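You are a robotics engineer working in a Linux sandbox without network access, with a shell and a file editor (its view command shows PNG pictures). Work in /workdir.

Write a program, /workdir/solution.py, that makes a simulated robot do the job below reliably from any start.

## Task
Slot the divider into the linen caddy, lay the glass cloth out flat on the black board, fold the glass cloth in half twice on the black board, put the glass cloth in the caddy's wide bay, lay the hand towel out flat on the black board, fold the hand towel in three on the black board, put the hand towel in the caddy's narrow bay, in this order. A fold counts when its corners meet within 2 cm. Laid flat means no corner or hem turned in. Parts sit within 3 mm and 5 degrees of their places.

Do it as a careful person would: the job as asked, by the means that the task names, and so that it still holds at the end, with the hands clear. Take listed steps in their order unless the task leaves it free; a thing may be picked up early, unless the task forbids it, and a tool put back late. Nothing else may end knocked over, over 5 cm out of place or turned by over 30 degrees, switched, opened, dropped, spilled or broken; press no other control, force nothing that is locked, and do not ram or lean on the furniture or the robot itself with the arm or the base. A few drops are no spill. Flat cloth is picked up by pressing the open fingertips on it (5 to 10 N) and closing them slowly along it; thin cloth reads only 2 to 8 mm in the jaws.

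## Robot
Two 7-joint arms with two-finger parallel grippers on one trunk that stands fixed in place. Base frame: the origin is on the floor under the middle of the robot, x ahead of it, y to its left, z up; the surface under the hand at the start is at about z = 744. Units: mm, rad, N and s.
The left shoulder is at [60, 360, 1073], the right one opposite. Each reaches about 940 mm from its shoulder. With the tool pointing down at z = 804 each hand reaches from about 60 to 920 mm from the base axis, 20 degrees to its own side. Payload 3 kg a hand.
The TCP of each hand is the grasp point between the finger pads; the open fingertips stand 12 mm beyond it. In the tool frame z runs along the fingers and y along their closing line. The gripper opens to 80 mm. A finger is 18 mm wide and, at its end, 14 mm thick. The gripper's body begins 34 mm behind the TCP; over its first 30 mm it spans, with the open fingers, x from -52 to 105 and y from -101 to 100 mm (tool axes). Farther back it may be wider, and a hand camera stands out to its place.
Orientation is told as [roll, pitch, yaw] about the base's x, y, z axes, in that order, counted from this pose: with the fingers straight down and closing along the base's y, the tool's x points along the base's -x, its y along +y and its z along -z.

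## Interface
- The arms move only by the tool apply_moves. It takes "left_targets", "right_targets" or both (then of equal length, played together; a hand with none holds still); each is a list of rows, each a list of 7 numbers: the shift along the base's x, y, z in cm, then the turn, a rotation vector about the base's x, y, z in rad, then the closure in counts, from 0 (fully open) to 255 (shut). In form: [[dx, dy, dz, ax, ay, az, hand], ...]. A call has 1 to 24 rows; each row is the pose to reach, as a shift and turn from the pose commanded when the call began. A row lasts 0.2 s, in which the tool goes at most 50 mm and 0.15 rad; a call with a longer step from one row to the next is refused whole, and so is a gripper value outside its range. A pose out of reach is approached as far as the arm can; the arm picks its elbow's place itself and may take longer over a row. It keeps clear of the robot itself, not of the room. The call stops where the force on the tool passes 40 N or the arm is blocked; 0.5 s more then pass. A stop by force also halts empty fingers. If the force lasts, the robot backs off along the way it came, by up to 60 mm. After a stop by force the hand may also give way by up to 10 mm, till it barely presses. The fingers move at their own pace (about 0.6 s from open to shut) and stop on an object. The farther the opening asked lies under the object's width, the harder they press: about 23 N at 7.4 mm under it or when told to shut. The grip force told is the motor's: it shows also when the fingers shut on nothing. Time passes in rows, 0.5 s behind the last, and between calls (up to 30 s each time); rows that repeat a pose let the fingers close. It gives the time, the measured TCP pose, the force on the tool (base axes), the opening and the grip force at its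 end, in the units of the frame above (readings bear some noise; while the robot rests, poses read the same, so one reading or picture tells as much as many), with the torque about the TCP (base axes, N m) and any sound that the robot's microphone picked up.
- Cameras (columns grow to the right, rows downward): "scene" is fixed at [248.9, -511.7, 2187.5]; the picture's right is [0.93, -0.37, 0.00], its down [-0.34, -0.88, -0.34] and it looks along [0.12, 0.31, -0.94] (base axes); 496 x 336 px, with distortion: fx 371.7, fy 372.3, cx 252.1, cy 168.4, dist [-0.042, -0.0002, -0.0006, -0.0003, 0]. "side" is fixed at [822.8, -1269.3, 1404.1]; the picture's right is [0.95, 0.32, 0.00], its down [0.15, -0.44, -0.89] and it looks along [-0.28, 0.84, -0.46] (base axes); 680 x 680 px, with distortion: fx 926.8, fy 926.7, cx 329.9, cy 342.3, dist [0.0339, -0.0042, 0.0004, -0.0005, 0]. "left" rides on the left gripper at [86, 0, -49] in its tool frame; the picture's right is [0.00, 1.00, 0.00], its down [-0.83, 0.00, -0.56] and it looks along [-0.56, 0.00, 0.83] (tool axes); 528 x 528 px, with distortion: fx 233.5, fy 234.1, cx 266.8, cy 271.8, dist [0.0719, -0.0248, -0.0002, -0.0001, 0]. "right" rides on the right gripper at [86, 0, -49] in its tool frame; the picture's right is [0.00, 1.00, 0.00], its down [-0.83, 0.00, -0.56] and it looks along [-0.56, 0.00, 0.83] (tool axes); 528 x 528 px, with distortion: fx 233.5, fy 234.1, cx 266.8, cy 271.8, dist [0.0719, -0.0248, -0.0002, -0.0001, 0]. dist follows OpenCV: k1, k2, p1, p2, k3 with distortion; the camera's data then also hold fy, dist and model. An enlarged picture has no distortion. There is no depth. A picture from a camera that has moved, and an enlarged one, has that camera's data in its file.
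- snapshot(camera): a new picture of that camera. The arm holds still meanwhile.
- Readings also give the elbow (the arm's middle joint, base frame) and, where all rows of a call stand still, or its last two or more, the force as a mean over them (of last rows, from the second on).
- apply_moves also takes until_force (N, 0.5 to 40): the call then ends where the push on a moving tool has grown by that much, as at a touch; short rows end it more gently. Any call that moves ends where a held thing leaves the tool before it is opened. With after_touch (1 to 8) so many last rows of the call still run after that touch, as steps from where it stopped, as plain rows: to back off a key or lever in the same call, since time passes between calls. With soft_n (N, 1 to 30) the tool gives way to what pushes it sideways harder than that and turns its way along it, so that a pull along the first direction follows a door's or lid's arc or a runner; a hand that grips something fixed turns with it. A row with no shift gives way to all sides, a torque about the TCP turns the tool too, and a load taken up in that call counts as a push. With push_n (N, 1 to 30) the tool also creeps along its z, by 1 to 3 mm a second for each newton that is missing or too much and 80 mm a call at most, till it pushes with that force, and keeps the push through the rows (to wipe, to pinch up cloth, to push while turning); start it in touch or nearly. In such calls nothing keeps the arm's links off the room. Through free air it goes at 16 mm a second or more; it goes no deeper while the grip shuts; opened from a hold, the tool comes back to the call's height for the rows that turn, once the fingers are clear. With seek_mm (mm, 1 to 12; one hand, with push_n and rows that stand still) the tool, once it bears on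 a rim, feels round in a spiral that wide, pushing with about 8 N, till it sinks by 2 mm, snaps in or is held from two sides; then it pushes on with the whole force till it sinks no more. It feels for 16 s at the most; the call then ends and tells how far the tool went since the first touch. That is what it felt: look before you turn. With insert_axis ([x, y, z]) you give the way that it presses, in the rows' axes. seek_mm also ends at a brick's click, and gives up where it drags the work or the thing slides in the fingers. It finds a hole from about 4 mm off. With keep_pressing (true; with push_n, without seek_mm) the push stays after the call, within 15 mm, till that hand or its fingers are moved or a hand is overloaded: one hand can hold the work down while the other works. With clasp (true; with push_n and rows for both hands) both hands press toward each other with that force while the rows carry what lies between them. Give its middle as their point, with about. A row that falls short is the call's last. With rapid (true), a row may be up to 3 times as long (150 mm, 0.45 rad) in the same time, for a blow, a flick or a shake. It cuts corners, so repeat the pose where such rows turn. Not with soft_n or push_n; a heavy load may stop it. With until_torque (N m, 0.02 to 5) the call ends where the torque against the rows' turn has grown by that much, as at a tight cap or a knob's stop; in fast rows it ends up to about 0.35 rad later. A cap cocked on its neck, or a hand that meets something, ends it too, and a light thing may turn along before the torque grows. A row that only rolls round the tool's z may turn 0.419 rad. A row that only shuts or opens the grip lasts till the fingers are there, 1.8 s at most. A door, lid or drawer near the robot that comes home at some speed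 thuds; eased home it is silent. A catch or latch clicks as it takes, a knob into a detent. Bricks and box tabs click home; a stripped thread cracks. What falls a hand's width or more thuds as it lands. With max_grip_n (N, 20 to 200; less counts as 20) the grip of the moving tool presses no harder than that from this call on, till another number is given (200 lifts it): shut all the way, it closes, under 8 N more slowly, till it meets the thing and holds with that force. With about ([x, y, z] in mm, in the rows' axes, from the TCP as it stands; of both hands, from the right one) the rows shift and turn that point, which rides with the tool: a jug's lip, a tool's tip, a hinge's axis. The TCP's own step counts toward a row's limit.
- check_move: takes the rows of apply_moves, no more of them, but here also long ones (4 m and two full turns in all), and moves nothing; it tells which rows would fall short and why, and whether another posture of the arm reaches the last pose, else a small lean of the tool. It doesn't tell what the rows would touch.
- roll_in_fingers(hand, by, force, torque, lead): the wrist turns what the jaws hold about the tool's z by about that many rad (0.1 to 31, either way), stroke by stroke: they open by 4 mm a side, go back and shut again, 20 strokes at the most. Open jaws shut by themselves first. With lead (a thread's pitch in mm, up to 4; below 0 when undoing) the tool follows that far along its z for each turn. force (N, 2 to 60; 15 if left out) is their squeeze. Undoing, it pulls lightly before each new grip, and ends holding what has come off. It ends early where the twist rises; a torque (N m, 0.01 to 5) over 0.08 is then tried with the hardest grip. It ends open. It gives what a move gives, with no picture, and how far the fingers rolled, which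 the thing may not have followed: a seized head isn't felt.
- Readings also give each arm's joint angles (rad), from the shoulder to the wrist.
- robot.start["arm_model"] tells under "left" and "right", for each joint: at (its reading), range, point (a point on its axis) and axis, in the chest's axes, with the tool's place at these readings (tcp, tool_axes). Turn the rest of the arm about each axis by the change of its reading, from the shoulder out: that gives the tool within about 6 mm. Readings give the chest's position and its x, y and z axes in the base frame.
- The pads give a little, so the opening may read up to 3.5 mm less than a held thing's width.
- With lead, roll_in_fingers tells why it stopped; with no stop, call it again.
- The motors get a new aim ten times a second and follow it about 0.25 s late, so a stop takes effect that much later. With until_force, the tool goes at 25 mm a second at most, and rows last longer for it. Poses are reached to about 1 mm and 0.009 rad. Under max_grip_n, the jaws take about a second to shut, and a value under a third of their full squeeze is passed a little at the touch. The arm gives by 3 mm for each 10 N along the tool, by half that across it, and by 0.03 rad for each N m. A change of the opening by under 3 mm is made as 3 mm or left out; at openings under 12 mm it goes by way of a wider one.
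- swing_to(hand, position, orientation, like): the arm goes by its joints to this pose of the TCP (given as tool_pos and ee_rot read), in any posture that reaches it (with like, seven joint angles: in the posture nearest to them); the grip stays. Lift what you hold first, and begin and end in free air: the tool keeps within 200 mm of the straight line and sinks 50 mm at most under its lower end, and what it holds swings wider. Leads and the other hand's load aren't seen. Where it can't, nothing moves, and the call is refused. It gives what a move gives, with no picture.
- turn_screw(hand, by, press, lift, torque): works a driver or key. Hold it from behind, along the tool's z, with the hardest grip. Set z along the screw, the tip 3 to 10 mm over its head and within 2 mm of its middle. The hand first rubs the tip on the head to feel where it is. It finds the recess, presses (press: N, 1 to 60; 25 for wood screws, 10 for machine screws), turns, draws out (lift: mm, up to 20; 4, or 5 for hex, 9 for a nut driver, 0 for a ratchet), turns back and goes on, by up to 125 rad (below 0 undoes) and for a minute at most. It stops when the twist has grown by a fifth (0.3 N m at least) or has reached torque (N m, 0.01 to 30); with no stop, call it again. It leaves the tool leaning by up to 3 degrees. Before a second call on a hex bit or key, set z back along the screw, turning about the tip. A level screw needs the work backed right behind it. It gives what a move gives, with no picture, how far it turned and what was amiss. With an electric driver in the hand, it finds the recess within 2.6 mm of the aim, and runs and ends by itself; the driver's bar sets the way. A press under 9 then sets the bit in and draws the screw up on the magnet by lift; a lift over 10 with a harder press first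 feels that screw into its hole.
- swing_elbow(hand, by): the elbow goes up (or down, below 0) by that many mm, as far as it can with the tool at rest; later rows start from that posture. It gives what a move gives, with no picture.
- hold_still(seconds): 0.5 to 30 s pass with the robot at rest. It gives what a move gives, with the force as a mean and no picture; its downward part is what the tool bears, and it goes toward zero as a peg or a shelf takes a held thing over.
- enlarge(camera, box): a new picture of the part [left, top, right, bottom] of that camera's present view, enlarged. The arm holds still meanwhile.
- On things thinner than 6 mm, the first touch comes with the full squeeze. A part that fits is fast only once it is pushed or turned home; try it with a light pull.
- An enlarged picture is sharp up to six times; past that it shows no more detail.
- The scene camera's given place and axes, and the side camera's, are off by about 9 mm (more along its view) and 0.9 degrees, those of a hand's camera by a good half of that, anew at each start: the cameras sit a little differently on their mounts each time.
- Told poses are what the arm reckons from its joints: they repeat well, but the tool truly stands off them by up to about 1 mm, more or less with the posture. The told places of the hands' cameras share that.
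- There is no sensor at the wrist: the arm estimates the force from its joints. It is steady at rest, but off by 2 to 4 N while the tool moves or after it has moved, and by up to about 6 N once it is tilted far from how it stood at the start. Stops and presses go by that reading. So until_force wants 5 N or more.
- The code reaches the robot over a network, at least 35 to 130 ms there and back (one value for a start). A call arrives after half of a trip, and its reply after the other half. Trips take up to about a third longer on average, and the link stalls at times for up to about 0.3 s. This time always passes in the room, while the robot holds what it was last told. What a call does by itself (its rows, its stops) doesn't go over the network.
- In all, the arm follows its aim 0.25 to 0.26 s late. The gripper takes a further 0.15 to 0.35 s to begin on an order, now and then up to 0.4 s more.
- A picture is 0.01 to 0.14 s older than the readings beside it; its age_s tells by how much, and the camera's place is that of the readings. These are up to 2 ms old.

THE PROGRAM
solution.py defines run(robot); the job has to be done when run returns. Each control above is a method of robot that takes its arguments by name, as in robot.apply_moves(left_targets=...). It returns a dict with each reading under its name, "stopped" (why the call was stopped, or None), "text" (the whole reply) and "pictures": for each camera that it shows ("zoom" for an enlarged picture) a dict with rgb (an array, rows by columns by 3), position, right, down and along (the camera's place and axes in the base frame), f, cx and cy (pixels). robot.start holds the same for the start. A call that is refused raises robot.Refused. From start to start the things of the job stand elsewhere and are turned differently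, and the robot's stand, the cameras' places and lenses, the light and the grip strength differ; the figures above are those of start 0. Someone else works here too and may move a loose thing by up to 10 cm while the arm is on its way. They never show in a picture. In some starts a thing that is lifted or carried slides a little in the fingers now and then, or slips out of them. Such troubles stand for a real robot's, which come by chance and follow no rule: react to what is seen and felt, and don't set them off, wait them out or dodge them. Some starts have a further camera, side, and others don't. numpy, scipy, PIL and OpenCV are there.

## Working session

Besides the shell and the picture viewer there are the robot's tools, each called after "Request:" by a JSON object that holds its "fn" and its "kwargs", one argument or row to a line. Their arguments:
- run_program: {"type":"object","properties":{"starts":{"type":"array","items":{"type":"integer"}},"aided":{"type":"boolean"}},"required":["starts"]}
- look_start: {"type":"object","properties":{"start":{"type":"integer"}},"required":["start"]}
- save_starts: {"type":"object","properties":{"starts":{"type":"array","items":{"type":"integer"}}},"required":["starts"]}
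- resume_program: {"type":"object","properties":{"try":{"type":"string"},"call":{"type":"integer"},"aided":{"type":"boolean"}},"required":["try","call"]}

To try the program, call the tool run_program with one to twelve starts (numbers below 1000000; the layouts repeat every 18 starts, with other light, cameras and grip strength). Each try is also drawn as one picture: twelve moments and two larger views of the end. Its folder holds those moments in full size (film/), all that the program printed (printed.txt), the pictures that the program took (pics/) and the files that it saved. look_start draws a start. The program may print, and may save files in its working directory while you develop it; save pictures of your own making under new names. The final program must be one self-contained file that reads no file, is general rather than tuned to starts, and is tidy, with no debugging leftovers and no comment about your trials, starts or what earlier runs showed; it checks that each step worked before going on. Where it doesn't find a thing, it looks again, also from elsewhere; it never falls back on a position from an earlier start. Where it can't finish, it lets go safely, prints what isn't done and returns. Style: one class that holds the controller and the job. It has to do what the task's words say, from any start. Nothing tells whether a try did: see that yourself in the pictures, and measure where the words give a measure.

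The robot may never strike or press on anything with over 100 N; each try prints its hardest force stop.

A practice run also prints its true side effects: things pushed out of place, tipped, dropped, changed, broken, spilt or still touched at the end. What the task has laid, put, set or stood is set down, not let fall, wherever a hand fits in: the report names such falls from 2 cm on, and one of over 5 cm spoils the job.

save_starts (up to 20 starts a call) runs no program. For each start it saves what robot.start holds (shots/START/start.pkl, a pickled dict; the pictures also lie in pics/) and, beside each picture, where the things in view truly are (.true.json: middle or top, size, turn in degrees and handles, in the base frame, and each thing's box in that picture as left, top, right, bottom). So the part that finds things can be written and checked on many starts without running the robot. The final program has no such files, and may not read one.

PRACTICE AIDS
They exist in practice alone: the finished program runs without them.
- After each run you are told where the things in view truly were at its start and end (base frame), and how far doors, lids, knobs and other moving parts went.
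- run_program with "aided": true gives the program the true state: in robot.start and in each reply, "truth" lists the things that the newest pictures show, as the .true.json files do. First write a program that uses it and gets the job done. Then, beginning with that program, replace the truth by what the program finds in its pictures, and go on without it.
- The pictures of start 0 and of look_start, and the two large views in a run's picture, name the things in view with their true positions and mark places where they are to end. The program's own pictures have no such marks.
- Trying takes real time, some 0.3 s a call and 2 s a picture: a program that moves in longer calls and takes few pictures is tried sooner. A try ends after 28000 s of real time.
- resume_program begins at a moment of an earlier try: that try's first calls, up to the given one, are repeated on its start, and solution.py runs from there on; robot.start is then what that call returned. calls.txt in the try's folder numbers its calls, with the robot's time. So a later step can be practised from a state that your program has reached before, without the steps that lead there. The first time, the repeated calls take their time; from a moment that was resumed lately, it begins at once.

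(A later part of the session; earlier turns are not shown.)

```bash
cd /workdir && cat src/a_head.py src/c_motion.py
```

```text
"""Fit a linen caddy's divider, then spread, fold and stow a glass cloth and a hand towel.

Lengths are in mm, angles in rad, places in the robot's base frame.
"""
from collections import namedtuple
from contextlib import suppress
from itertools import combinations, product, takewhile

import cv2
import numpy as np
from scipy import ndimage
from scipy.optimize import least_squares
from scipy.spatial.transform import Rotation

STEPS = ("slot the divider into the caddy", "lay the glass cloth out flat", "fold the glass cloth in half twice",
         "put the glass cloth in the wide bay", "lay the hand towel out flat", "fold the hand towel in three",
         "put the hand towel in the narrow bay")

HANDS = ("left", "right")
SIDE = {"left": 1.0, "right": -1.0}
OTHER = {"left": "right", "right": "left"}
TOOL_DOWN = np.diag([-1.0, 1.0, -1.0])
UP = np.array([0.0, 0.0, 1.0])
ROUND = np.array([[np.cos(k * np.pi / 8), np.sin(k * np.pi / 8)] for k in range(16)])

# The arm.
UPPER_ARM, FOREARM, WRIST_OFFSET, HAND_LENGTH = 326.6, 392.8, 88.0, 207.0
WRIST_FAR, WRIST_NEAR, WRIST_OUT = 709.0, 205.0, 145.0
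YAW_RANGE = (-3.45, 1.9)                # of the left tool against its arm; mirrored on the right
FINGERTIP = 12.0                        # beyond the TCP
FINGER = 14.0                           # thick
GIVE = 0.3                              # mm for each N along the tool
CAMERA_MOUNT = np.array([86.0, 0.0, -48.0])
FINGER_ROW, PALM_ROW = 0.22, 0.68       # a hand's own parts show below these slopes in its picture
HAND_SPHERES = np.array([[0, 0, -250, 50], [0, 0, -200, 50], [0, 0, -150, 48], [0, 0, -110, 50], [0, 0, -65, 36],
                         [42, -42, -130, 32], [-38, 0, -95, 24], [0, 40, -65, 36], [0, -40, -65, 36],
                         [0, 76, -65, 34], [0, -76, -65, 34], [88, 0, -55, 28], [0, 18, -5, 18], [0, -18, -5, 18]], float)
UNDERSIDE = np.array([[x, y, -34.0] for x in (-52, -10, 34) for y in np.linspace(-101, 101, 15)]
                     + [[x, y, -34.0] for x in (66, 86, 105) for y in (-22, 0, 22)])    # of gripper and camera

# The workplace.
BOARD_Z, TABLE_Z = 744.0, 740.0
RIM_Z, CADDY_FLOOR_Z, CADDY_WALL = 795.0, 746.0, 8.0
CADDY_SIZE = np.array([306.0, 374.0])
SLOT_OFFSET = 23.0                      # from the caddy's middle
DIVIDER_SIZE, DIVIDER_HEIGHT = np.array([288.0, 12.0]), 52.0

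# Handling.
TRAVEL_Z = 890.0
BETWEEN_HANDS = np.array([520.0, 0.0])   # where both hands work best together
ARM_GAP = 22.0                          # kept between the arms
HEM_INSET = 12.0                        # a corner is pinched so far along its hem
DOUBLE_INSETS = (31.0, 28.0)            # and so far on a doubled cloth, from its crease and from its loose side
HEM_SLACK = 1.5                         # each hand gives so much, as a taut hem snaps aside when let go
HEM_LIP = 29.0                          # the strip along a pinched hem that stands upright in the fingers
HEM_FOOT = 15.0                         # how far that strip stands out under the fingertips
FOLD_PULL = {2: 12.0, 3: 8.0, 4: 3.0}   # how far ahead of an evenly falling way a fold needs the hands, by its layers
RUN_UP = 100.0                          # a hanging cloth starts so far behind the place of its free end
NEAREST_X = 215.0                       # and no nearer to the trunk than this
DOUBLE_BITE = 38.0                      # so much is taken of two hems at once
HEM_TILT, HEM_DROP = 0.54, 22.0         # a turned hem is let go by hands that lean so far, from so high
WAD = 9.0                               # a hem that holds the fingers farther apart is crumpled
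SKIM = (0.45, 0.25)                     # the finger beside one hem, or several, aims so high over the board
RIDGE = 60.0                            # so much of a folded cloth's end is pinched up to carry it
RIDGE_ASIDE = 20.0                      # and so far from its middle, toward its loose corners
HEM_FLAP = {2: 5.0, 3: 0.0, 4: 22.0}    # so much of a fold's hem is doubled over in the fingers, by its layers
INNER_LEAD = 6.0                        # so much the inner layer of a double fold gains on the outer
CURLED = 4.8                            # a corner of which more is missing is stroked out
STROKE = 68.0                           # so far one finger strokes away from the other
PINCH_PUSH = 7.5                        # N
HANDS_APART = 135.0                     # along a divider that one hand passes to the other
DIVIDER_BITE = 13.0                     # the TCP under the divider's top
PATIENCE = 900.0                        # s; so long a cloth is folded anew unless its corners surely meet
LEEWAY = 2.1                            # after that, its shape may be off so many times as far
TIME_LIMIT = 2500.0                     # s; no cloth is shaken out after this

# A cloth: its sides, how thick one layer is, how much of a hem the fingers take, and its layers once folded.
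Cloth = namedtuple("Cloth", "name long short layer bite layers")
GLASS_CLOTH = Cloth("glass cloth", 427.0, 309.0, 2.0, 26.0, 4)
HAND_TOWEL = Cloth("hand towel", 354.0, 244.0, 3.7, 27.0, 3)

# A tool pose: TCP, turn about the vertical, opening, and lean (a rotation vector; None: as reach needs).
Pose = namedtuple("Pose", "at yaw opening lean", defaults=(None, None, None))

# A tip of a cloth's outline: its place, the ways along its two edges, the angle between these, how much
# it looks like a corner that lies open, how much is missing of such a corner, and how often it has been tried.
Tip = namedtuple("Tip", "at edges angle square blunt misses", defaults=(0.0, 0.0))

# A planned hang: how awkward it is, the tips, their nips and poses, the stages up and down, the place with its
# first side toward the held hem, and whether the cloth is turned over.
Hang = namedtuple("Hang", "cost tips nips poses up down place flips")

# A planned fold: how awkward it is, the corners that move, their nips and poses, the stages that lift them,
# the arch that follows, the corners that stay, the footprint and the layers that result, and the hands
# that have to take two loose corners at once.
Fold = namedtuple("Fold", "cost near nips poses up arch far after layers loose")

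# A planned carry of a folded cloth: how awkward it is, the packet with its first side toward the end that is
# held, the nip and its pose, the stages that lift it, how far to the left it is held, and the direction and yaw
# with which it is laid down.
Carry = namedtuple("Carry", "cost packet nips poses up aside way yaw")


class Trouble(Exception):
    """A step did not work."""


def unit(v):
    v = np.asarray(v, float)
    return v / max(np.linalg.norm(v), 1e-9)


def heading(angle):
    return np.array([np.cos(angle), np.sin(angle)])


def angle_of(v):
    return float(np.arctan2(v[1], v[0]))


def normal_of(v):
    return np.array([-v[1], v[0]])


def wrap(angle, period=2 * np.pi):
    return (angle + period / 2) % period - period / 2


def count_near(places, xy):
    return sum(np.linalg.norm(place - xy) < 60 for place in places)


def loft(cloth, layers):
    """How high so many layers of a cloth lie when nothing presses them."""
    return (1.8 * layers - 0.6) * cloth.layer


def folded_size(cloth, layers):
    """The sides of a folded cloth, across its last crease and along it."""
    if cloth is HAND_TOWEL:
        return np.array([cloth.long * (4 - layers) / 3, cloth.short])
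    return np.array([cloth.long / 2, cloth.short] if layers == 2 else [cloth.short / 2, cloth.long / 2])


def at_height(xy, z):
    return np.array([xy[0], xy[1], z], float)


def turn(vector):
    return cv2.Rodrigues(np.asarray(vector, float))[0]


def turn_between(first, second):
    return Rotation.from_matrix(second @ first.T).as_rotvec()


def tool_axes(yaw, lean):
    return turn(lean) @ turn(yaw * UP) @ TOOL_DOWN


def lean_toward(way):
    """The lean that points the fingers toward a level direction, by as many rad as that is long."""
    return at_height(-normal_of(way), 0.0)


def fingertips(pose):
    return pose.at + FINGERTIP * tool_axes(pose.yaw, pose.lean)[:, 2]


class Nip(namedtuple("Nip", "at closing opening dip cost astride stacked", defaults=(0.0, 0.0, False, False))):
    """A way to pinch cloth: where, along what line and from what opening the fingers close, by what angle the
    finger behind dips under the one ahead, how much less it is liked than the best way, whether both
    fingers stand beside the cloth, and whether they have to take several hems at once."""

    @staticmethod
    def at_edge(at, inward, bite, thickness, gap=9.0):
        """One finger on the cloth and one beside it, which turns the edge up between them."""
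        return Nip(at + (bite - gap) / 2 * inward, inward, bite + gap, (thickness + 1) / (bite + gap + FINGER))

    def fingers(self):
        return self.at + np.outer((1, -1), self.closing) * (self.opening + FINGER) / 2


class Arch(namedtuple("Arch", "goals way rise pull yaws peek")):
    """The way of two hands over a fold: where the fingertips end, the direction, the height, the yaws, and by
    how much the hands lean on the way so as to see ahead."""

    def moved(self, shifts):
        """The arch with its two goals shifted, but as far apart as before."""
        left, right = (self.goals[hand] + at_height(shift, 0.0) for hand, shift in zip(HANDS, shifts))
        half = unit(left - right) * np.linalg.norm(self.goals["left"] - self.goals["right"]) / 2
        return self._replace(goals={hand: (left + right) / 2 + SIDE[hand] * half for hand in HANDS})


class LinenJob:
    """The controller and the job."""

    def __init__(self, robot):
        self.robot = robot
        self.state = robot.start
        chest = np.array(robot.start["chest position"])
        self.shoulder = {h: chest + robot.start["arm_model"][h]["point"][0] for h in HANDS}
        self.opening = {h: 80.0 for h in HANDS}
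        self.sunk = {h: 0.0 for h in HANDS}
        self.mount = {h: np.zeros(6) for h in HANDS}
        self.tint = {}
        self.held, self.missed = [], []
        self.arm_room = ARM_GAP
        self.table = self.board = self.caddy = self.slot = self.heap = None

    # ------------------------------------------------------------------ arm geometry

    def tcp(self, hand):
        return np.array(self.state[hand + "_tool_pos"], float)

    def axes(self, hand):
        return Rotation.from_euler("xyz", self.state[hand + "_ee_rot"]).as_matrix() @ TOOL_DOWN

    def width(self, hand):
        return float(self.state[hand + "_width"])

    def force(self, hand):
        return np.array(self.state[hand + "_force"], float)

    def push(self, hand):
        return -self.force(hand) @ self.axes(hand)[:, 2]

    def bearing(self, hand, at):
        return angle_of(np.asarray(at)[:2] - self.shoulder[hand][:2])

    def pose(self, hand):
        """The present pose, with the yaw counted within the wrist's range."""
        at, axes = self.tcp(hand), self.axes(hand)
        cross = np.cross(-UP, axes[:, 2])
        lean = unit(cross) * np.arctan2(np.linalg.norm(cross), -axes[2, 2])
        yaw = angle_of((turn(-lean) @ axes @ TOOL_DOWN)[:, 0])
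        middle = self.bearing(hand, at) + SIDE[hand] * np.mean(YAW_RANGE)
        return Pose(at, middle + wrap(yaw - middle), self.opening[hand], lean)

    def yaws(self, hand, at, yaw, period=np.pi):
        """Those of the equivalent yaws that the wrist can take at a place."""
        bearing = self.bearing(hand, at)
        options = bearing + wrap(yaw - bearing, period) + period * np.arange(-2, 3)
        return [y for y in options if YAW_RANGE[0] <= SIDE[hand] * (y - bearing) <= YAW_RANGE[1]]

    def needed_lean(self, hand, at):
        """The least outward lean of the fingers with which a place is reached; None if there is none."""
        offset = np.asarray(at) - self.shoulder[hand]
        tilt = np.linspace(-0.7, 1.3, 401)
        out = np.hypot(*offset[:2]) - HAND_LENGTH * np.sin(tilt) - WRIST_OFFSET * np.cos(tilt)
        up = offset[2] + HAND_LENGTH * np.cos(tilt) - WRIST_OFFSET * np.sin(tilt)
        span = np.hypot(out, up)
        fits = tilt[(span <= WRIST_FAR) & (span >= WRIST_NEAR) & (out >= WRIST_OUT)]
        return float(fits[np.argmin(np.abs(fits))]) if len(fits) else None

    def lean_for(self, hand, at):
        tilt = self.needed_lean(hand, at)
        if tilt is None:
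            raise Trouble("a place is out of the %s hand's reach" % hand)
        return lean_toward(heading(self.bearing(hand, at)) * tilt)

    def wrist(self, hand, at, along):
        """Where the wrist is, from the shoulder, with the TCP at a place and the fingers along a direction."""
        offset = at - HAND_LENGTH * along - self.shoulder[hand]
        return offset - WRIST_OFFSET * unit(offset - (offset @ along) * along)

    def reaches(self, hand, pose):
        wrist = self.wrist(hand, pose.at, tool_axes(pose.yaw, pose.lean)[:, 2])
        twist = SIDE[hand] * (pose.yaw - self.bearing(hand, pose.at))
        return (WRIST_NEAR <= np.linalg.norm(wrist) <= WRIST_FAR and np.hypot(*wrist[:2]) >= WRIST_OUT
                and YAW_RANGE[0] <= twist <= YAW_RANGE[1])

    def clears(self, pose):
        """Whether gripper and camera keep off the table and the caddy in a pose."""
        under = pose.at + UNDERSIDE @ tool_axes(pose.yaw, pose.lean).T
        return bool(np.all(under[:, 2] > np.where(self.caddy.outside(under) < 6, RIM_Z + 1.5, BOARD_Z + 9)))

    def fitted(self, hand, point, yaw, lean, axis):
        """The pose with the fingertips at a point that leans about an axis no further than it must; or None."""
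        for tilt in np.outer(np.arange(33) * 0.04, (1, -1)).ravel()[1:]:
            leaning = lean + tilt * axis
            pose = Pose(point - FINGERTIP * tool_axes(yaw, leaning)[:, 2], yaw, None, leaning)
            if self.reaches(hand, pose) and self.clears(pose):
                return pose
        return None

    def stance(self, points, yaws, dips=None, lean=0.0):
        """Poses that bring the fingertips of one hand or both to points; None if there are none.

        Hands that come close lean apart. With dips, a hand leans by these along its closing line and by no more.
        """
        best = None
        for splay in np.arange(5) * 0.08:
            poses = {}
            for hand, point in points.items():
                wish = lean + lean_toward(splay * unit(points.get(OTHER[hand], point) - point))
                axis = lean_toward(heading(yaws[hand] if dips else self.bearing(hand, point)))
                poses[hand] = self.fitted(hand, point, yaws[hand], (wish @ axis) * axis + dips[hand] if dips else wish, axis)
                if poses[hand] is None:
                    return best
            spare = np.inf if len(poses) == 1 else self.arm_gap(poses) - self.arm_room
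            if spare > max(30 - 100 * splay, 0):
                return poses
            best = best or (poses if spare > 0 else None)
        return best

    def arm_spheres(self, hand, pose):
        """Spheres (x, y, z, radius) that cover forearm, wrist, gripper and camera in a pose."""
        lean = self.lean_for(hand, pose.at) if pose.lean is None else pose.lean
        axes, shoulder = tool_axes(pose.yaw, lean), self.shoulder[hand]
        wrist = self.wrist(hand, pose.at, axes[:, 2])
        span, ahead = np.linalg.norm(wrist), unit(wrist)
        foot = (UPPER_ARM ** 2 - FOREARM ** 2 + span ** 2) / (2 * span)
        elbow = foot * ahead + np.sqrt(max(UPPER_ARM ** 2 - foot ** 2, 0)) * unit(UP - ahead[2] * ahead)
        plate = at_height(unit(normal_of(ahead)), 0.0)
        links = [[*(shoulder + wrist + t * (elbow - wrist) + aside * plate), radius]
                 for t, aside, radius in ((0, 0, 58), (0, 80, 50), (0.17, 75, 48), (0.35, 55, 48), (0.45, 0, 60),
                                          (0.63, 0, 65), (0.8, 0, 80), (1, 0, 100))]
        return np.vstack([links, np.c_[pose.at + HAND_SPHERES[:, :3] @ axes.T, HAND_SPHERES[:, 3]]])

    def arm_gap(self, poses):
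        """The clearance between the two arms in these poses."""
        a, b = (self.arm_spheres(hand, poses[hand]) for hand in HANDS)
        return float((np.linalg.norm(a[:, None, :3] - b[None, :, :3], axis=2) - a[:, None, 3] - b[None, :, 3]).min())

    # ------------------------------------------------------------------ moving

    def apply(self, rows, **options):
        """Play rows of (TCP, tool axes, opening) for one hand or both."""
        for hand, poses in rows.items():
            axes = self.axes(hand)
            origin = self.tcp(hand) + self.sunk[hand] * axes[:, 2]
            options[hand + "_targets"] = [
                [*((at - origin) / 10).tolist(), *turn_between(axes, aim).tolist(), int(round(255 * (1 - gap / 80)))]
                for at, aim, gap in poses]
        self.state = self.robot.apply_moves(**options)
        for hand, poses in rows.items():
            self.opening[hand] = poses[-1][2]
            self.sunk[hand] = GIVE * max(self.push(hand), 0) * ("push_n" in options and not self.state["stopped"])
        return self.state["stopped"]

    def leg(self, hand, start, end, count):
        """Rows that lead from one pose to the next."""
        rest = start.lean - self.lean_for(hand, start.at) if end.lean is None else None
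        rows = []
        for t in np.arange(count + 1) / count:
            at = start.at + t * (end.at - start.at)
            if end.lean is None:
                lean = self.lean_for(hand, at) + (1 - t) * rest
            else:
                lean = start.lean + t * (end.lean - start.lean)
            rows.append((at, tool_axes(start.yaw + t * (end.yaw - start.yaw), lean), end.opening))
        return rows, end._replace(lean=lean)

    def move(self, stages, pace=44.0, **options):
        """Lead hands through stages of {hand: pose}, at so many mm a row. Returns why it stopped, if it did."""
        rapid = pace > 46
        turn_pace = 0.36 if rapid else 0.135
        now = {hand: self.pose(hand) for hand in stages[0]}
        rows = {hand: [] for hand in now}
        for stage in stages:
            goals = {hand: Pose(now[hand].at if goal.at is None else np.asarray(goal.at, float),
                                now[hand].yaw if goal.yaw is None else goal.yaw,
                                now[hand].opening if goal.opening is None else goal.opening, goal.lean)
                     for hand, goal in stage.items()}
            count = max(1, *(int(np.ceil(np.linalg.norm(goals[h].at - now[h].at) / pace)) for h in now))
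            while True:
                legs = {hand: self.leg(hand, now[hand], goals[hand], count) for hand in now}
                widest = max(np.linalg.norm(turn_between(a[1], b[1]))
                             for part, _ in legs.values() for a, b in zip(part, part[1:]))
                if widest <= turn_pace:
                    break
                count = max(count + 1, int(count * widest / turn_pace))
            for hand, (part, now[hand]) in legs.items():
                rows[hand] += part[1:]
        if rapid:
            options["rapid"] = True
        return self.play(rows, **options)

    def play(self, rows, **options):
        """Play any number of rows; two hands whose arms meet lean apart and go on. Returns why it stopped, if it did."""
        splays = 3 * (len(rows) > 1)
        while all(rows.values()):
            stopped = self.apply({hand: rows[hand][:24] for hand in rows}, **options)
            misses = np.max([[np.linalg.norm(self.tcp(hand) - at) for at, _, _ in rows[hand][:24]] for hand in rows], axis=0)
            reached = 24 if misses[-1] < 12 else np.argmin(misses)
            rows = {hand: rows[hand][reached:] for hand in rows}
            if splays and (stopped or reached < 24) and "other arm" in self.state["text"]:
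                splays -= 1
                self.log("SPLAY", reached)
                for hand in rows:
                    tilt = turn(lean_toward(0.1 * unit((self.tcp(OTHER[hand]) - self.tcp(hand))[:2])))
                    here = self.tcp(hand), self.axes(hand), self.opening[hand]
                    rows[hand] = [(at, tilt @ axes, gap) for at, axes, gap in [here] + rows[hand]]
            elif stopped or not reached:
                return stopped or "fell short"
        return None

    def go(self, stages, pace=44.0):
        """A move that has to arrive."""
        stopped = self.move(stages, pace)
        if stopped:
            raise Trouble("a move ended early: %s" % stopped)

    def in_place(self, hand, openings, lean=np.zeros(3)):
        """Rows in which a hand stays where it is, but for leaning further and working its fingers."""
        return [(self.tcp(hand) + self.sunk[hand] * self.axes(hand)[:, 2], turn(lean) @ self.axes(hand), gap) for gap in openings]

    def grip(self, hands, openings, **options):
        return self.apply({hand: self.in_place(hand, openings) for hand in hands}, **options)

    def rest_pose(self, hand):
        at = at_height(self.shoulder[hand][:2] + 400 * heading(0.75 * SIDE[hand]), 1080)
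        return Pose(at, 0.0, 80.0, np.zeros(3))

    def camera_pose(self, hand, eye, yaw, tilt):
        """The pose that puts a hand's camera at a place, the fingers tilted back under it by an angle."""
        lean = lean_toward(-heading(yaw) * tilt)
        return Pose(eye - tool_axes(yaw, lean) @ CAMERA_MOUNT, yaw, 80.0, lean)

    def route_gap(self, stages):
        """The least clearance between the arms on the way through pairs of poses."""
        return min(self.arm_gap({h: Pose(*(p + t * (q - p) for p, q in zip(a[h], b[h]))) for h in HANDS})
                   for a, b in zip(stages, stages[1:]) for t in np.linspace(0, 1, 10))

    def travel(self, goals):
        """Take empty hands to poses by way of free air; a hand without one is parked. Returns why it stopped, if it did."""
        def shifted(poses, apart):
            across = at_height(unit((poses["left"].at - poses["right"].at)[:2]), 0.0)
            moved = {}
            for hand, pose in poses.items():
                pose = pose._replace(at=at_height(pose.at, max(pose.at[2], TRAVEL_Z)))
                aside = pose._replace(at=pose.at + SIDE[hand] * apart * across)
                moved[hand] = aside if self.reaches(hand, aside) else pose
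            return moved

        def parked(hand, pose):
            rest = self.rest_pose(hand)
            return rest._replace(yaw=self.bearing(hand, rest.at) + pose.yaw - self.bearing(hand, pose.at))

        self.untwist()
        goals = {hand: goals.get(hand) or self.rest_pose(hand) for hand in HANDS}
        now = {hand: self.pose(hand) for hand in HANDS}
        first, last, out, back = shifted(now, 0), shifted(goals, 0), shifted(now, 90), shifted(goals, 90)
        detours = [[], [back], [out], [out, back]] + [[{**first, h: back[h]}, back] for h in HANDS]
        detours.append([out] + [{h: parked(h, poses[h]) for h in HANDS} for poses in (now, goals)] + [back])
        wanted = min(50, self.arm_gap(first) - 3, self.arm_gap(last) - 3)
        detour = next((d for d in detours if self.route_gap([first, *d, last]) > wanted), detours[-1])
        stages = [first] * int(min(p.at[2] for p in now.values()) < TRAVEL_Z - 30) + detour + [last]
        stages += [goals] * int(min(p.at[2] for p in goals.values()) < TRAVEL_Z)
        return self.move(stages, 100.0)

    def untwist(self):
        """Bring back an elbow that has swung aside or a wrist that has turned over, where the hand is in free air."""
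        for hand in HANDS:
            pose, angles = self.pose(hand), self.state[hand + "_joint angles"]
            ahead = heading(self.bearing(hand, pose.at))
            elbow = self.state[hand + "_elbow"] - self.shoulder[hand]
            aside = elbow[:2] @ normal_of(unit(self.wrist(hand, pose.at, self.axes(hand)[:, 2])[:2]))
            if pose.at[2] > BOARD_Z + 100 and (abs(aside) > 110 or abs(angles[2]) > 1.0 or abs(angles[4]) > 1.4):
                base = -SIDE[hand] * angle_of(ahead)
                like = [base, np.arctan2(elbow[:2] @ ahead, elbow[2]) - 0.255, 0.0, angles[3], 0.0, abs(angles[5]),
                        base + SIDE[hand] * pose.yaw]
                upright = Rotation.from_matrix(tool_axes(pose.yaw, self.lean_for(hand, pose.at)) @ TOOL_DOWN)
                self.log("untwist", hand, aside, angles)
                try:
                    self.state = self.robot.swing_to(hand=hand, position=pose.at.tolist(), like=[float(a) for a in like],
                                                     orientation=upright.as_euler("xyz").tolist())
                except self.robot.Refused:
                    self.log("UNTWIST REFUSED")
                    continue
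                self.log("untwisted", self.state[hand + "_joint angles"])
```

```bash
cd /workdir && cat src/e_pinch.py src/i_job.py src/z_run.py
```

```text
    # ------------------------------------------------------------------ pinching cloth

    def surface(self, nip):
        """The height of what lies under the higher of the two fingers."""
        return self.level(nip.fingers(), 9.0)

    def nips(self, cloth, outline, tip, toward=(0.0, 0.0)):
        """The ways to pinch a tip of the cloth; toward is where the other hand will hold it."""
        inward = unit(tip.edges[0] + tip.edges[1])
        nips = []
        if tip.square > 0.4:
            for along, across in (tip.edges, tip.edges[::-1]):
                nip = Nip.at_edge(tip.at + (HEM_INSET + tip.blunt) * along, across, cloth.bite + 5 * tip.misses, cloth.layer)
                nips.append(nip._replace(cost=0.7 * tip.misses))
        for skew in (0.0, 0.4, -0.4, 0.8, -0.8):
            closing = heading(angle_of(inward) + np.pi / 2 + skew)
            cost = 0.5 * abs(skew) + 2.0 * (tip.square > 0.4)
            for depth in (32.0, 24.0):
                low, high = outline.span(tip.at + depth * inward, closing)
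                if high - low < 68:
                    at = tip.at + depth * inward + (low + high) / 2 * closing
                    nips.append(Nip(at, closing, min(high - low + 24, 80.0), 0.0, cost + 0.5 * tip.misses, True))
                    break
            if high - low > 50:
                nips.append(Nip(tip.at + 36 * inward, closing, 54.0, 0.0, cost + 0.3))
        for nip in nips:
            crowded = self.heap is not None and self.heap.outside(nip.fingers()).min() < 25
            stepped = self.board.outside(nip.fingers()).prod() < 0
            if self.caddy.outside(nip.fingers()).min() > 16:
                yield nip._replace(cost=nip.cost + 8.0 * crowded + 1.2 * stepped + 0.7 * (nip.closing @ toward) ** 2)

    def pinch_stances(self, nips, thickness):
        """Every set of poses in which the hands can make these nips, each with how awkward it is."""
        points = {h: at_height(nip.at, self.surface(nip) + thickness) for h, nip in nips.items()}
        dips = {h: lean_toward(nip.dip * nip.closing) for h, nip in nips.items()}
        for yaws in product(*(self.yaws(h, nip.at, angle_of(nip.closing) - np.pi / 2) for h, nip in nips.items())):
            poses = self.stance(points, dict(zip(nips, yaws)), dips)
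            if poses:
                yield sum(nips[h].cost + 2 * np.linalg.norm(poses[h].lean - dips[h]) for h in nips), poses

    def holds(self, hand):
        return self.opening[hand] == 0 and self.width(hand) > 0.45

    @staticmethod
    def over(nips, poses, height):
        """The poses with the open fingertips a height over their nips."""
        return {h: p._replace(at=p.at + (height + 9 * np.linalg.norm(p.lean)) * UP, opening=nips[h].opening)
                for h, p in poses.items()}

    def bear(self, hands, rows=3):
        """Let the fingertips sink till they press on something."""
        for _ in range(5):
            if min(map(self.push, hands)) > 4.5 and min(self.sunk[h] for h in hands) > 0:
                return
            self.apply({h: self.in_place(h, [self.opening[h]] * rows) for h in hands}, push_n=PINCH_PUSH)

    def press(self, nips, poses, slack):
        """Press the open fingertips down, from slack mm over the poses on.

        False if the hands haven't got there; two hands then keep farther apart the next time.
        """
        if self.move([self.over(nips, poses, slack + 12), self.over(nips, poses, slack)], 30.0) == "fell short":
            self.arm_room += 12.0 * (len(poses) > 1)
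            self.log("PRESS FELL SHORT", self.arm_room, self.state["text"][:200])
            self.move([self.shifted(poses, 100 * UP)])
            return False
        self.bear(poses, int(4 + slack / 3))
        return True

    def skimming_tilts(self, nips):
        """Feel how thick the hems are; returns by how much each hand must dip for its finger behind to skim the board."""
        def dip(hand):
            return self.axes(hand)[2, 1] * np.sign(self.axes(hand)[:2, 1] @ nips[hand].closing)

        def level(hand, ahead):
            return fingertips(self.pose(hand))[2] + ahead * dip(hand)

        floors = {h: level(h, -nip.opening / 2 - FINGER) for h, nip in nips.items() if nip.dip}
        if floors:
            self.apply({h: self.in_place(h, [nips[h].opening] * 3, lean_toward((0.2 * nips[h].dip - dip(h)) * nips[h].closing))
                        for h in floors}, push_n=PINCH_PUSH)
            self.bear(floors)
        steps = {h: level(h, nips[h].opening / 2) - floor for h, floor in floors.items()}
        self.log("felt", {h: (round(floors[h] - self.surface(nips[h]), 1), round(steps[h], 1)) for h in steps})
        return {h: (step - SKIM[nips[h].stacked]) / (nips[h].opening + FINGER) - dip(h) for h, step in steps.items()}

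    def pinch(self, nips, poses, slack, lift):
        """Press the open fingertips down, close them along the cloth and lift.

        Fingers that stand on the bare board are eased off it, as they would jam.
        Returns whether every hand holds; if not, all have let go again.
        """
        if not self.press(nips, poses, slack):
            return False
        tilts = self.skimming_tilts(nips)
        eased = {h: [(self.tcp(h) + 1.2 * UP, self.axes(h), gap) for gap in [nip.opening] * 2 + [0.0] * 2]
                 for h, nip in nips.items() if nip.astride}
        if eased:
            self.apply(eased)
        pressed = {h: self.in_place(h, [nip.opening] * 2 + [0.0] * 2, lean_toward(tilts.get(h, 0.0) * nip.closing))
                   for h, nip in nips.items() if not nip.astride}
        if pressed:
            self.apply(pressed, push_n=PINCH_PUSH)
        if max(map(self.width, poses)) > 20:
            self.grip(poses, [0.0])
        self.log("pinched", [(h, nips[h].dip > 0, fingertips(self.pose(h))[2] - self.surface(nips[h]), self.width(h), self.state[h + "_finger_force"], self.force(h)[2]) for h in poses])
        stopped = self.move([self.shifted(poses, lift)])
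        self.log("lifted", [self.width(h) for h in poses])
        if not stopped and all(map(self.holds, poses)):
            return True
        self.put_back(nips, poses)
        return False

    def put_back(self, nips, poses):
        """Lower whatever has been pinched up to where it lay, and let go."""
        if any(map(self.holds, poses)):
            self.move([{h: p._replace(at=p.at + at_height(-4 * nips[h].closing * (nips[h].dip > 0), 5)) for h, p in poses.items()}], 24.0)
        self.let_go(poses)

    def shifted(self, hands, shift):
        """The stage in which hands have moved on by a shift without turning."""
        return {h: self.pose(h)._replace(at=self.tcp(h) + shift) for h in hands}

    def let_go(self, hands, away=(0.0, 0.0), opening=60.0):
        """Open the fingers and draw them off the cloth; a leaning hand rises as they part."""
        rise = max(abs(self.axes(h)[2, 1]) for h in hands) * opening / 2
        if rise > 3:
            self.grip(hands, [max(map(self.width, hands)) + 14])
            self.move([self.shifted(hands, at_height(0.5 * np.asarray(away), rise))])
        self.grip(hands, [opening])
        self.move([self.shifted(hands, at_height(away, height)) for height in (28, 110)])

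    @staticmethod
    def raised(poses, opening):
        """The poses raised so that the lower finger of a leaning hand keeps the height of the fingertips' middle."""
        return {h: p._replace(at=p.at + abs(tool_axes(p.yaw, p.lean)[2, 1]) * (opening / 2 + FINGER) * UP) for h, p in poses.items()}

    def lay_hem(self, way, tilted, opening, stroked, pressed=False):
        """Let go of a hem that stands upright under both hands, stroke it over forward and, if asked, press it down.

        The fingers open when they are so far ahead and down as tilted says, and go on to stroked.
        """
        def stage(ahead, down):
            poses = self.stance({h: fingertips(pose) + at_height(ahead * way, -down) for h, pose in start.items()},
                                {h: pose.yaw for h, pose in start.items()})
            return self.raised(poses or self.shifted(HANDS, 0.0), opening - 2 * FINGER)

        start = {h: self.pose(h) for h in HANDS}
        self.move([stage(*tilted)], 12.0)
        self.dbg("tilted")
        self.grip(HANDS, [opening])
        self.dbg("opened")
        self.move([stage(*stroked)], 12.0)
        self.dbg("stroked")
        if pressed:
            self.bear(HANDS)
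        self.move([self.shifted(HANDS, height * UP) for height in (28, 110)])

    def stroke(self, ends, thickness, run=56.0):
        """Pin the cloth with one finger and stroke it out with the other, for each hand along a way to a place on its edge."""
        nips = {h: Nip(at - run * way, way, 80.0 - STROKE, 0.02 + 0.005 * thickness) for h, (at, way) in ends.items()}
        caged = any(self.caddy.outside(nip.at) < 0 for nip in nips.values())
        poses = min((poses for _, poses in self.pinch_stances(nips, thickness + 11 * caged)), default=None,
                    key=lambda poses: sum(abs(poses[h].yaw - self.pose(h).yaw) for h in poses))
        if poses and not self.travel(self.over(nips, poses, 60)) and self.press(nips, poses, 2.0):
            self.log("pinned", [(fingertips(self.pose(h))[2] - BOARD_Z, self.force(h)) for h in nips])
            rows = {h: self.in_place(h, np.minimum(np.linspace(80 - STROKE, 100, 10)[1:], 80)) for h in nips}
            self.apply({h: [(at + at_height((gap - nip.opening) / 2 * nip.closing, 0.0), axes, gap) for at, axes, gap in rows[h]]
                        for h, nip in nips.items()}, push_n=PINCH_PUSH)
            self.move([self.shifted(nips, 120 * UP)])

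    def smooth(self, sheet, thickness):
        """Stroke out the hem that lies ahead, near its two corners."""
        places = sheet.world([(sheet.size[0] / 2, side * (sheet.size[1] / 2 - 22)) for side in (1, -1)])
        places = sorted(places, key=lambda xy: xy @ (self.tcp("right") - self.tcp("left"))[:2])
        self.stroke({h: (at, sheet.axes[0]) for h, at in zip(HANDS, places)}, thickness)

    def slide(self, start, goal, thickness):
        """Press on a thing, the fingers along its second side, and slide it from one footprint to another."""
        swing, options = wrap(goal.yaw - start.yaw), []
        for hand in HANDS:
            nips = {hand: Nip(start.middle, start.axes[1], 70.0)}
            for cost, poses in self.pinch_stances(nips, thickness):
                end = self.stance({hand: at_height(goal.middle, fingertips(poses[hand])[2])},
                                  {hand: poses[hand].yaw + swing}, {hand: np.zeros(3)})
                if end:
                    options.append((cost + 2 * np.linalg.norm(end[hand].lean) + 0.05 * abs(end[hand].yaw), hand, nips, poses, end))
        if not options:
            raise Trouble("what has to be slid lies out of reach")
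        _, hand, nips, poses, end = min(options, key=lambda option: option[0])
        if not self.travel(self.over(nips, poses, 70)) and self.press(nips, poses, 7.0):
            sunk = (poses[hand].at - self.tcp(hand))[2] + self.sunk[hand]
            self.move([{hand: end[hand]._replace(at=end[hand].at - sunk * UP)}], 20.0, push_n=PINCH_PUSH - 1)
            self.log("slid", fingertips(self.pose(hand)), self.force(hand))
            self.move([self.shifted([hand], 100 * UP)])

    # ------------------------------------------------------------------ the job

    def release(self):
        """Park the empty hands, and set down whatever the others still hold."""
        holding = list(filter(self.holds, HANDS))
        for hand in set(HANDS).difference(holding):
            if self.tcp(hand)[2] < TRAVEL_Z:
                self.let_go([hand])
            if holding:
                self.move([{hand: self.rest_pose(hand)}])
        if holding:
            self.set_down(holding)

    def put_away(self, cloth):
        """Spread, fold and stow a cloth, beginning anew if a step has gone wrong."""
        near, began = None, self.state["time_s"]
        for attempt in takewhile(lambda _: self.state["time_s"] < TIME_LIMIT, range(10)):
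            self.arm_room = ARM_GAP
            try:
                outline, first = self.spread(cloth, near)
                near, strict = outline.middle, self.state["time_s"] - began < PATIENCE
                if self.fold(cloth, outline, first, attempt % 3 < 2):
                    self.missed = []
                    return self.stow(cloth, *self.fold_again(cloth, first.after, strict), strict)
                self.missed += first.near.values()
            except (Trouble, self.robot.Refused) as trouble:
                self.log("TROUBLE", trouble)
                near = None
                self.release()
        raise Trouble("the %s could not be folded and stowed" % cloth.name)

    def work(self):
        left = STEPS
        try:
            self.find_workplace()
            self.fit_divider()
            for cloth, left in ((GLASS_CLOTH, STEPS[1:]), (HAND_TOWEL, STEPS[4:])):
                self.heap, self.held = None, []
                self.put_away(cloth)
        except (Trouble, self.robot.Refused) as trouble:
            print("Stopped because %s. Not done: %s." % (trouble, "; ".join(left)))
        with suppress(Trouble, self.robot.Refused):
            self.release()
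            self.travel({})


def run(robot):
    LinenJob(robot).work()
```

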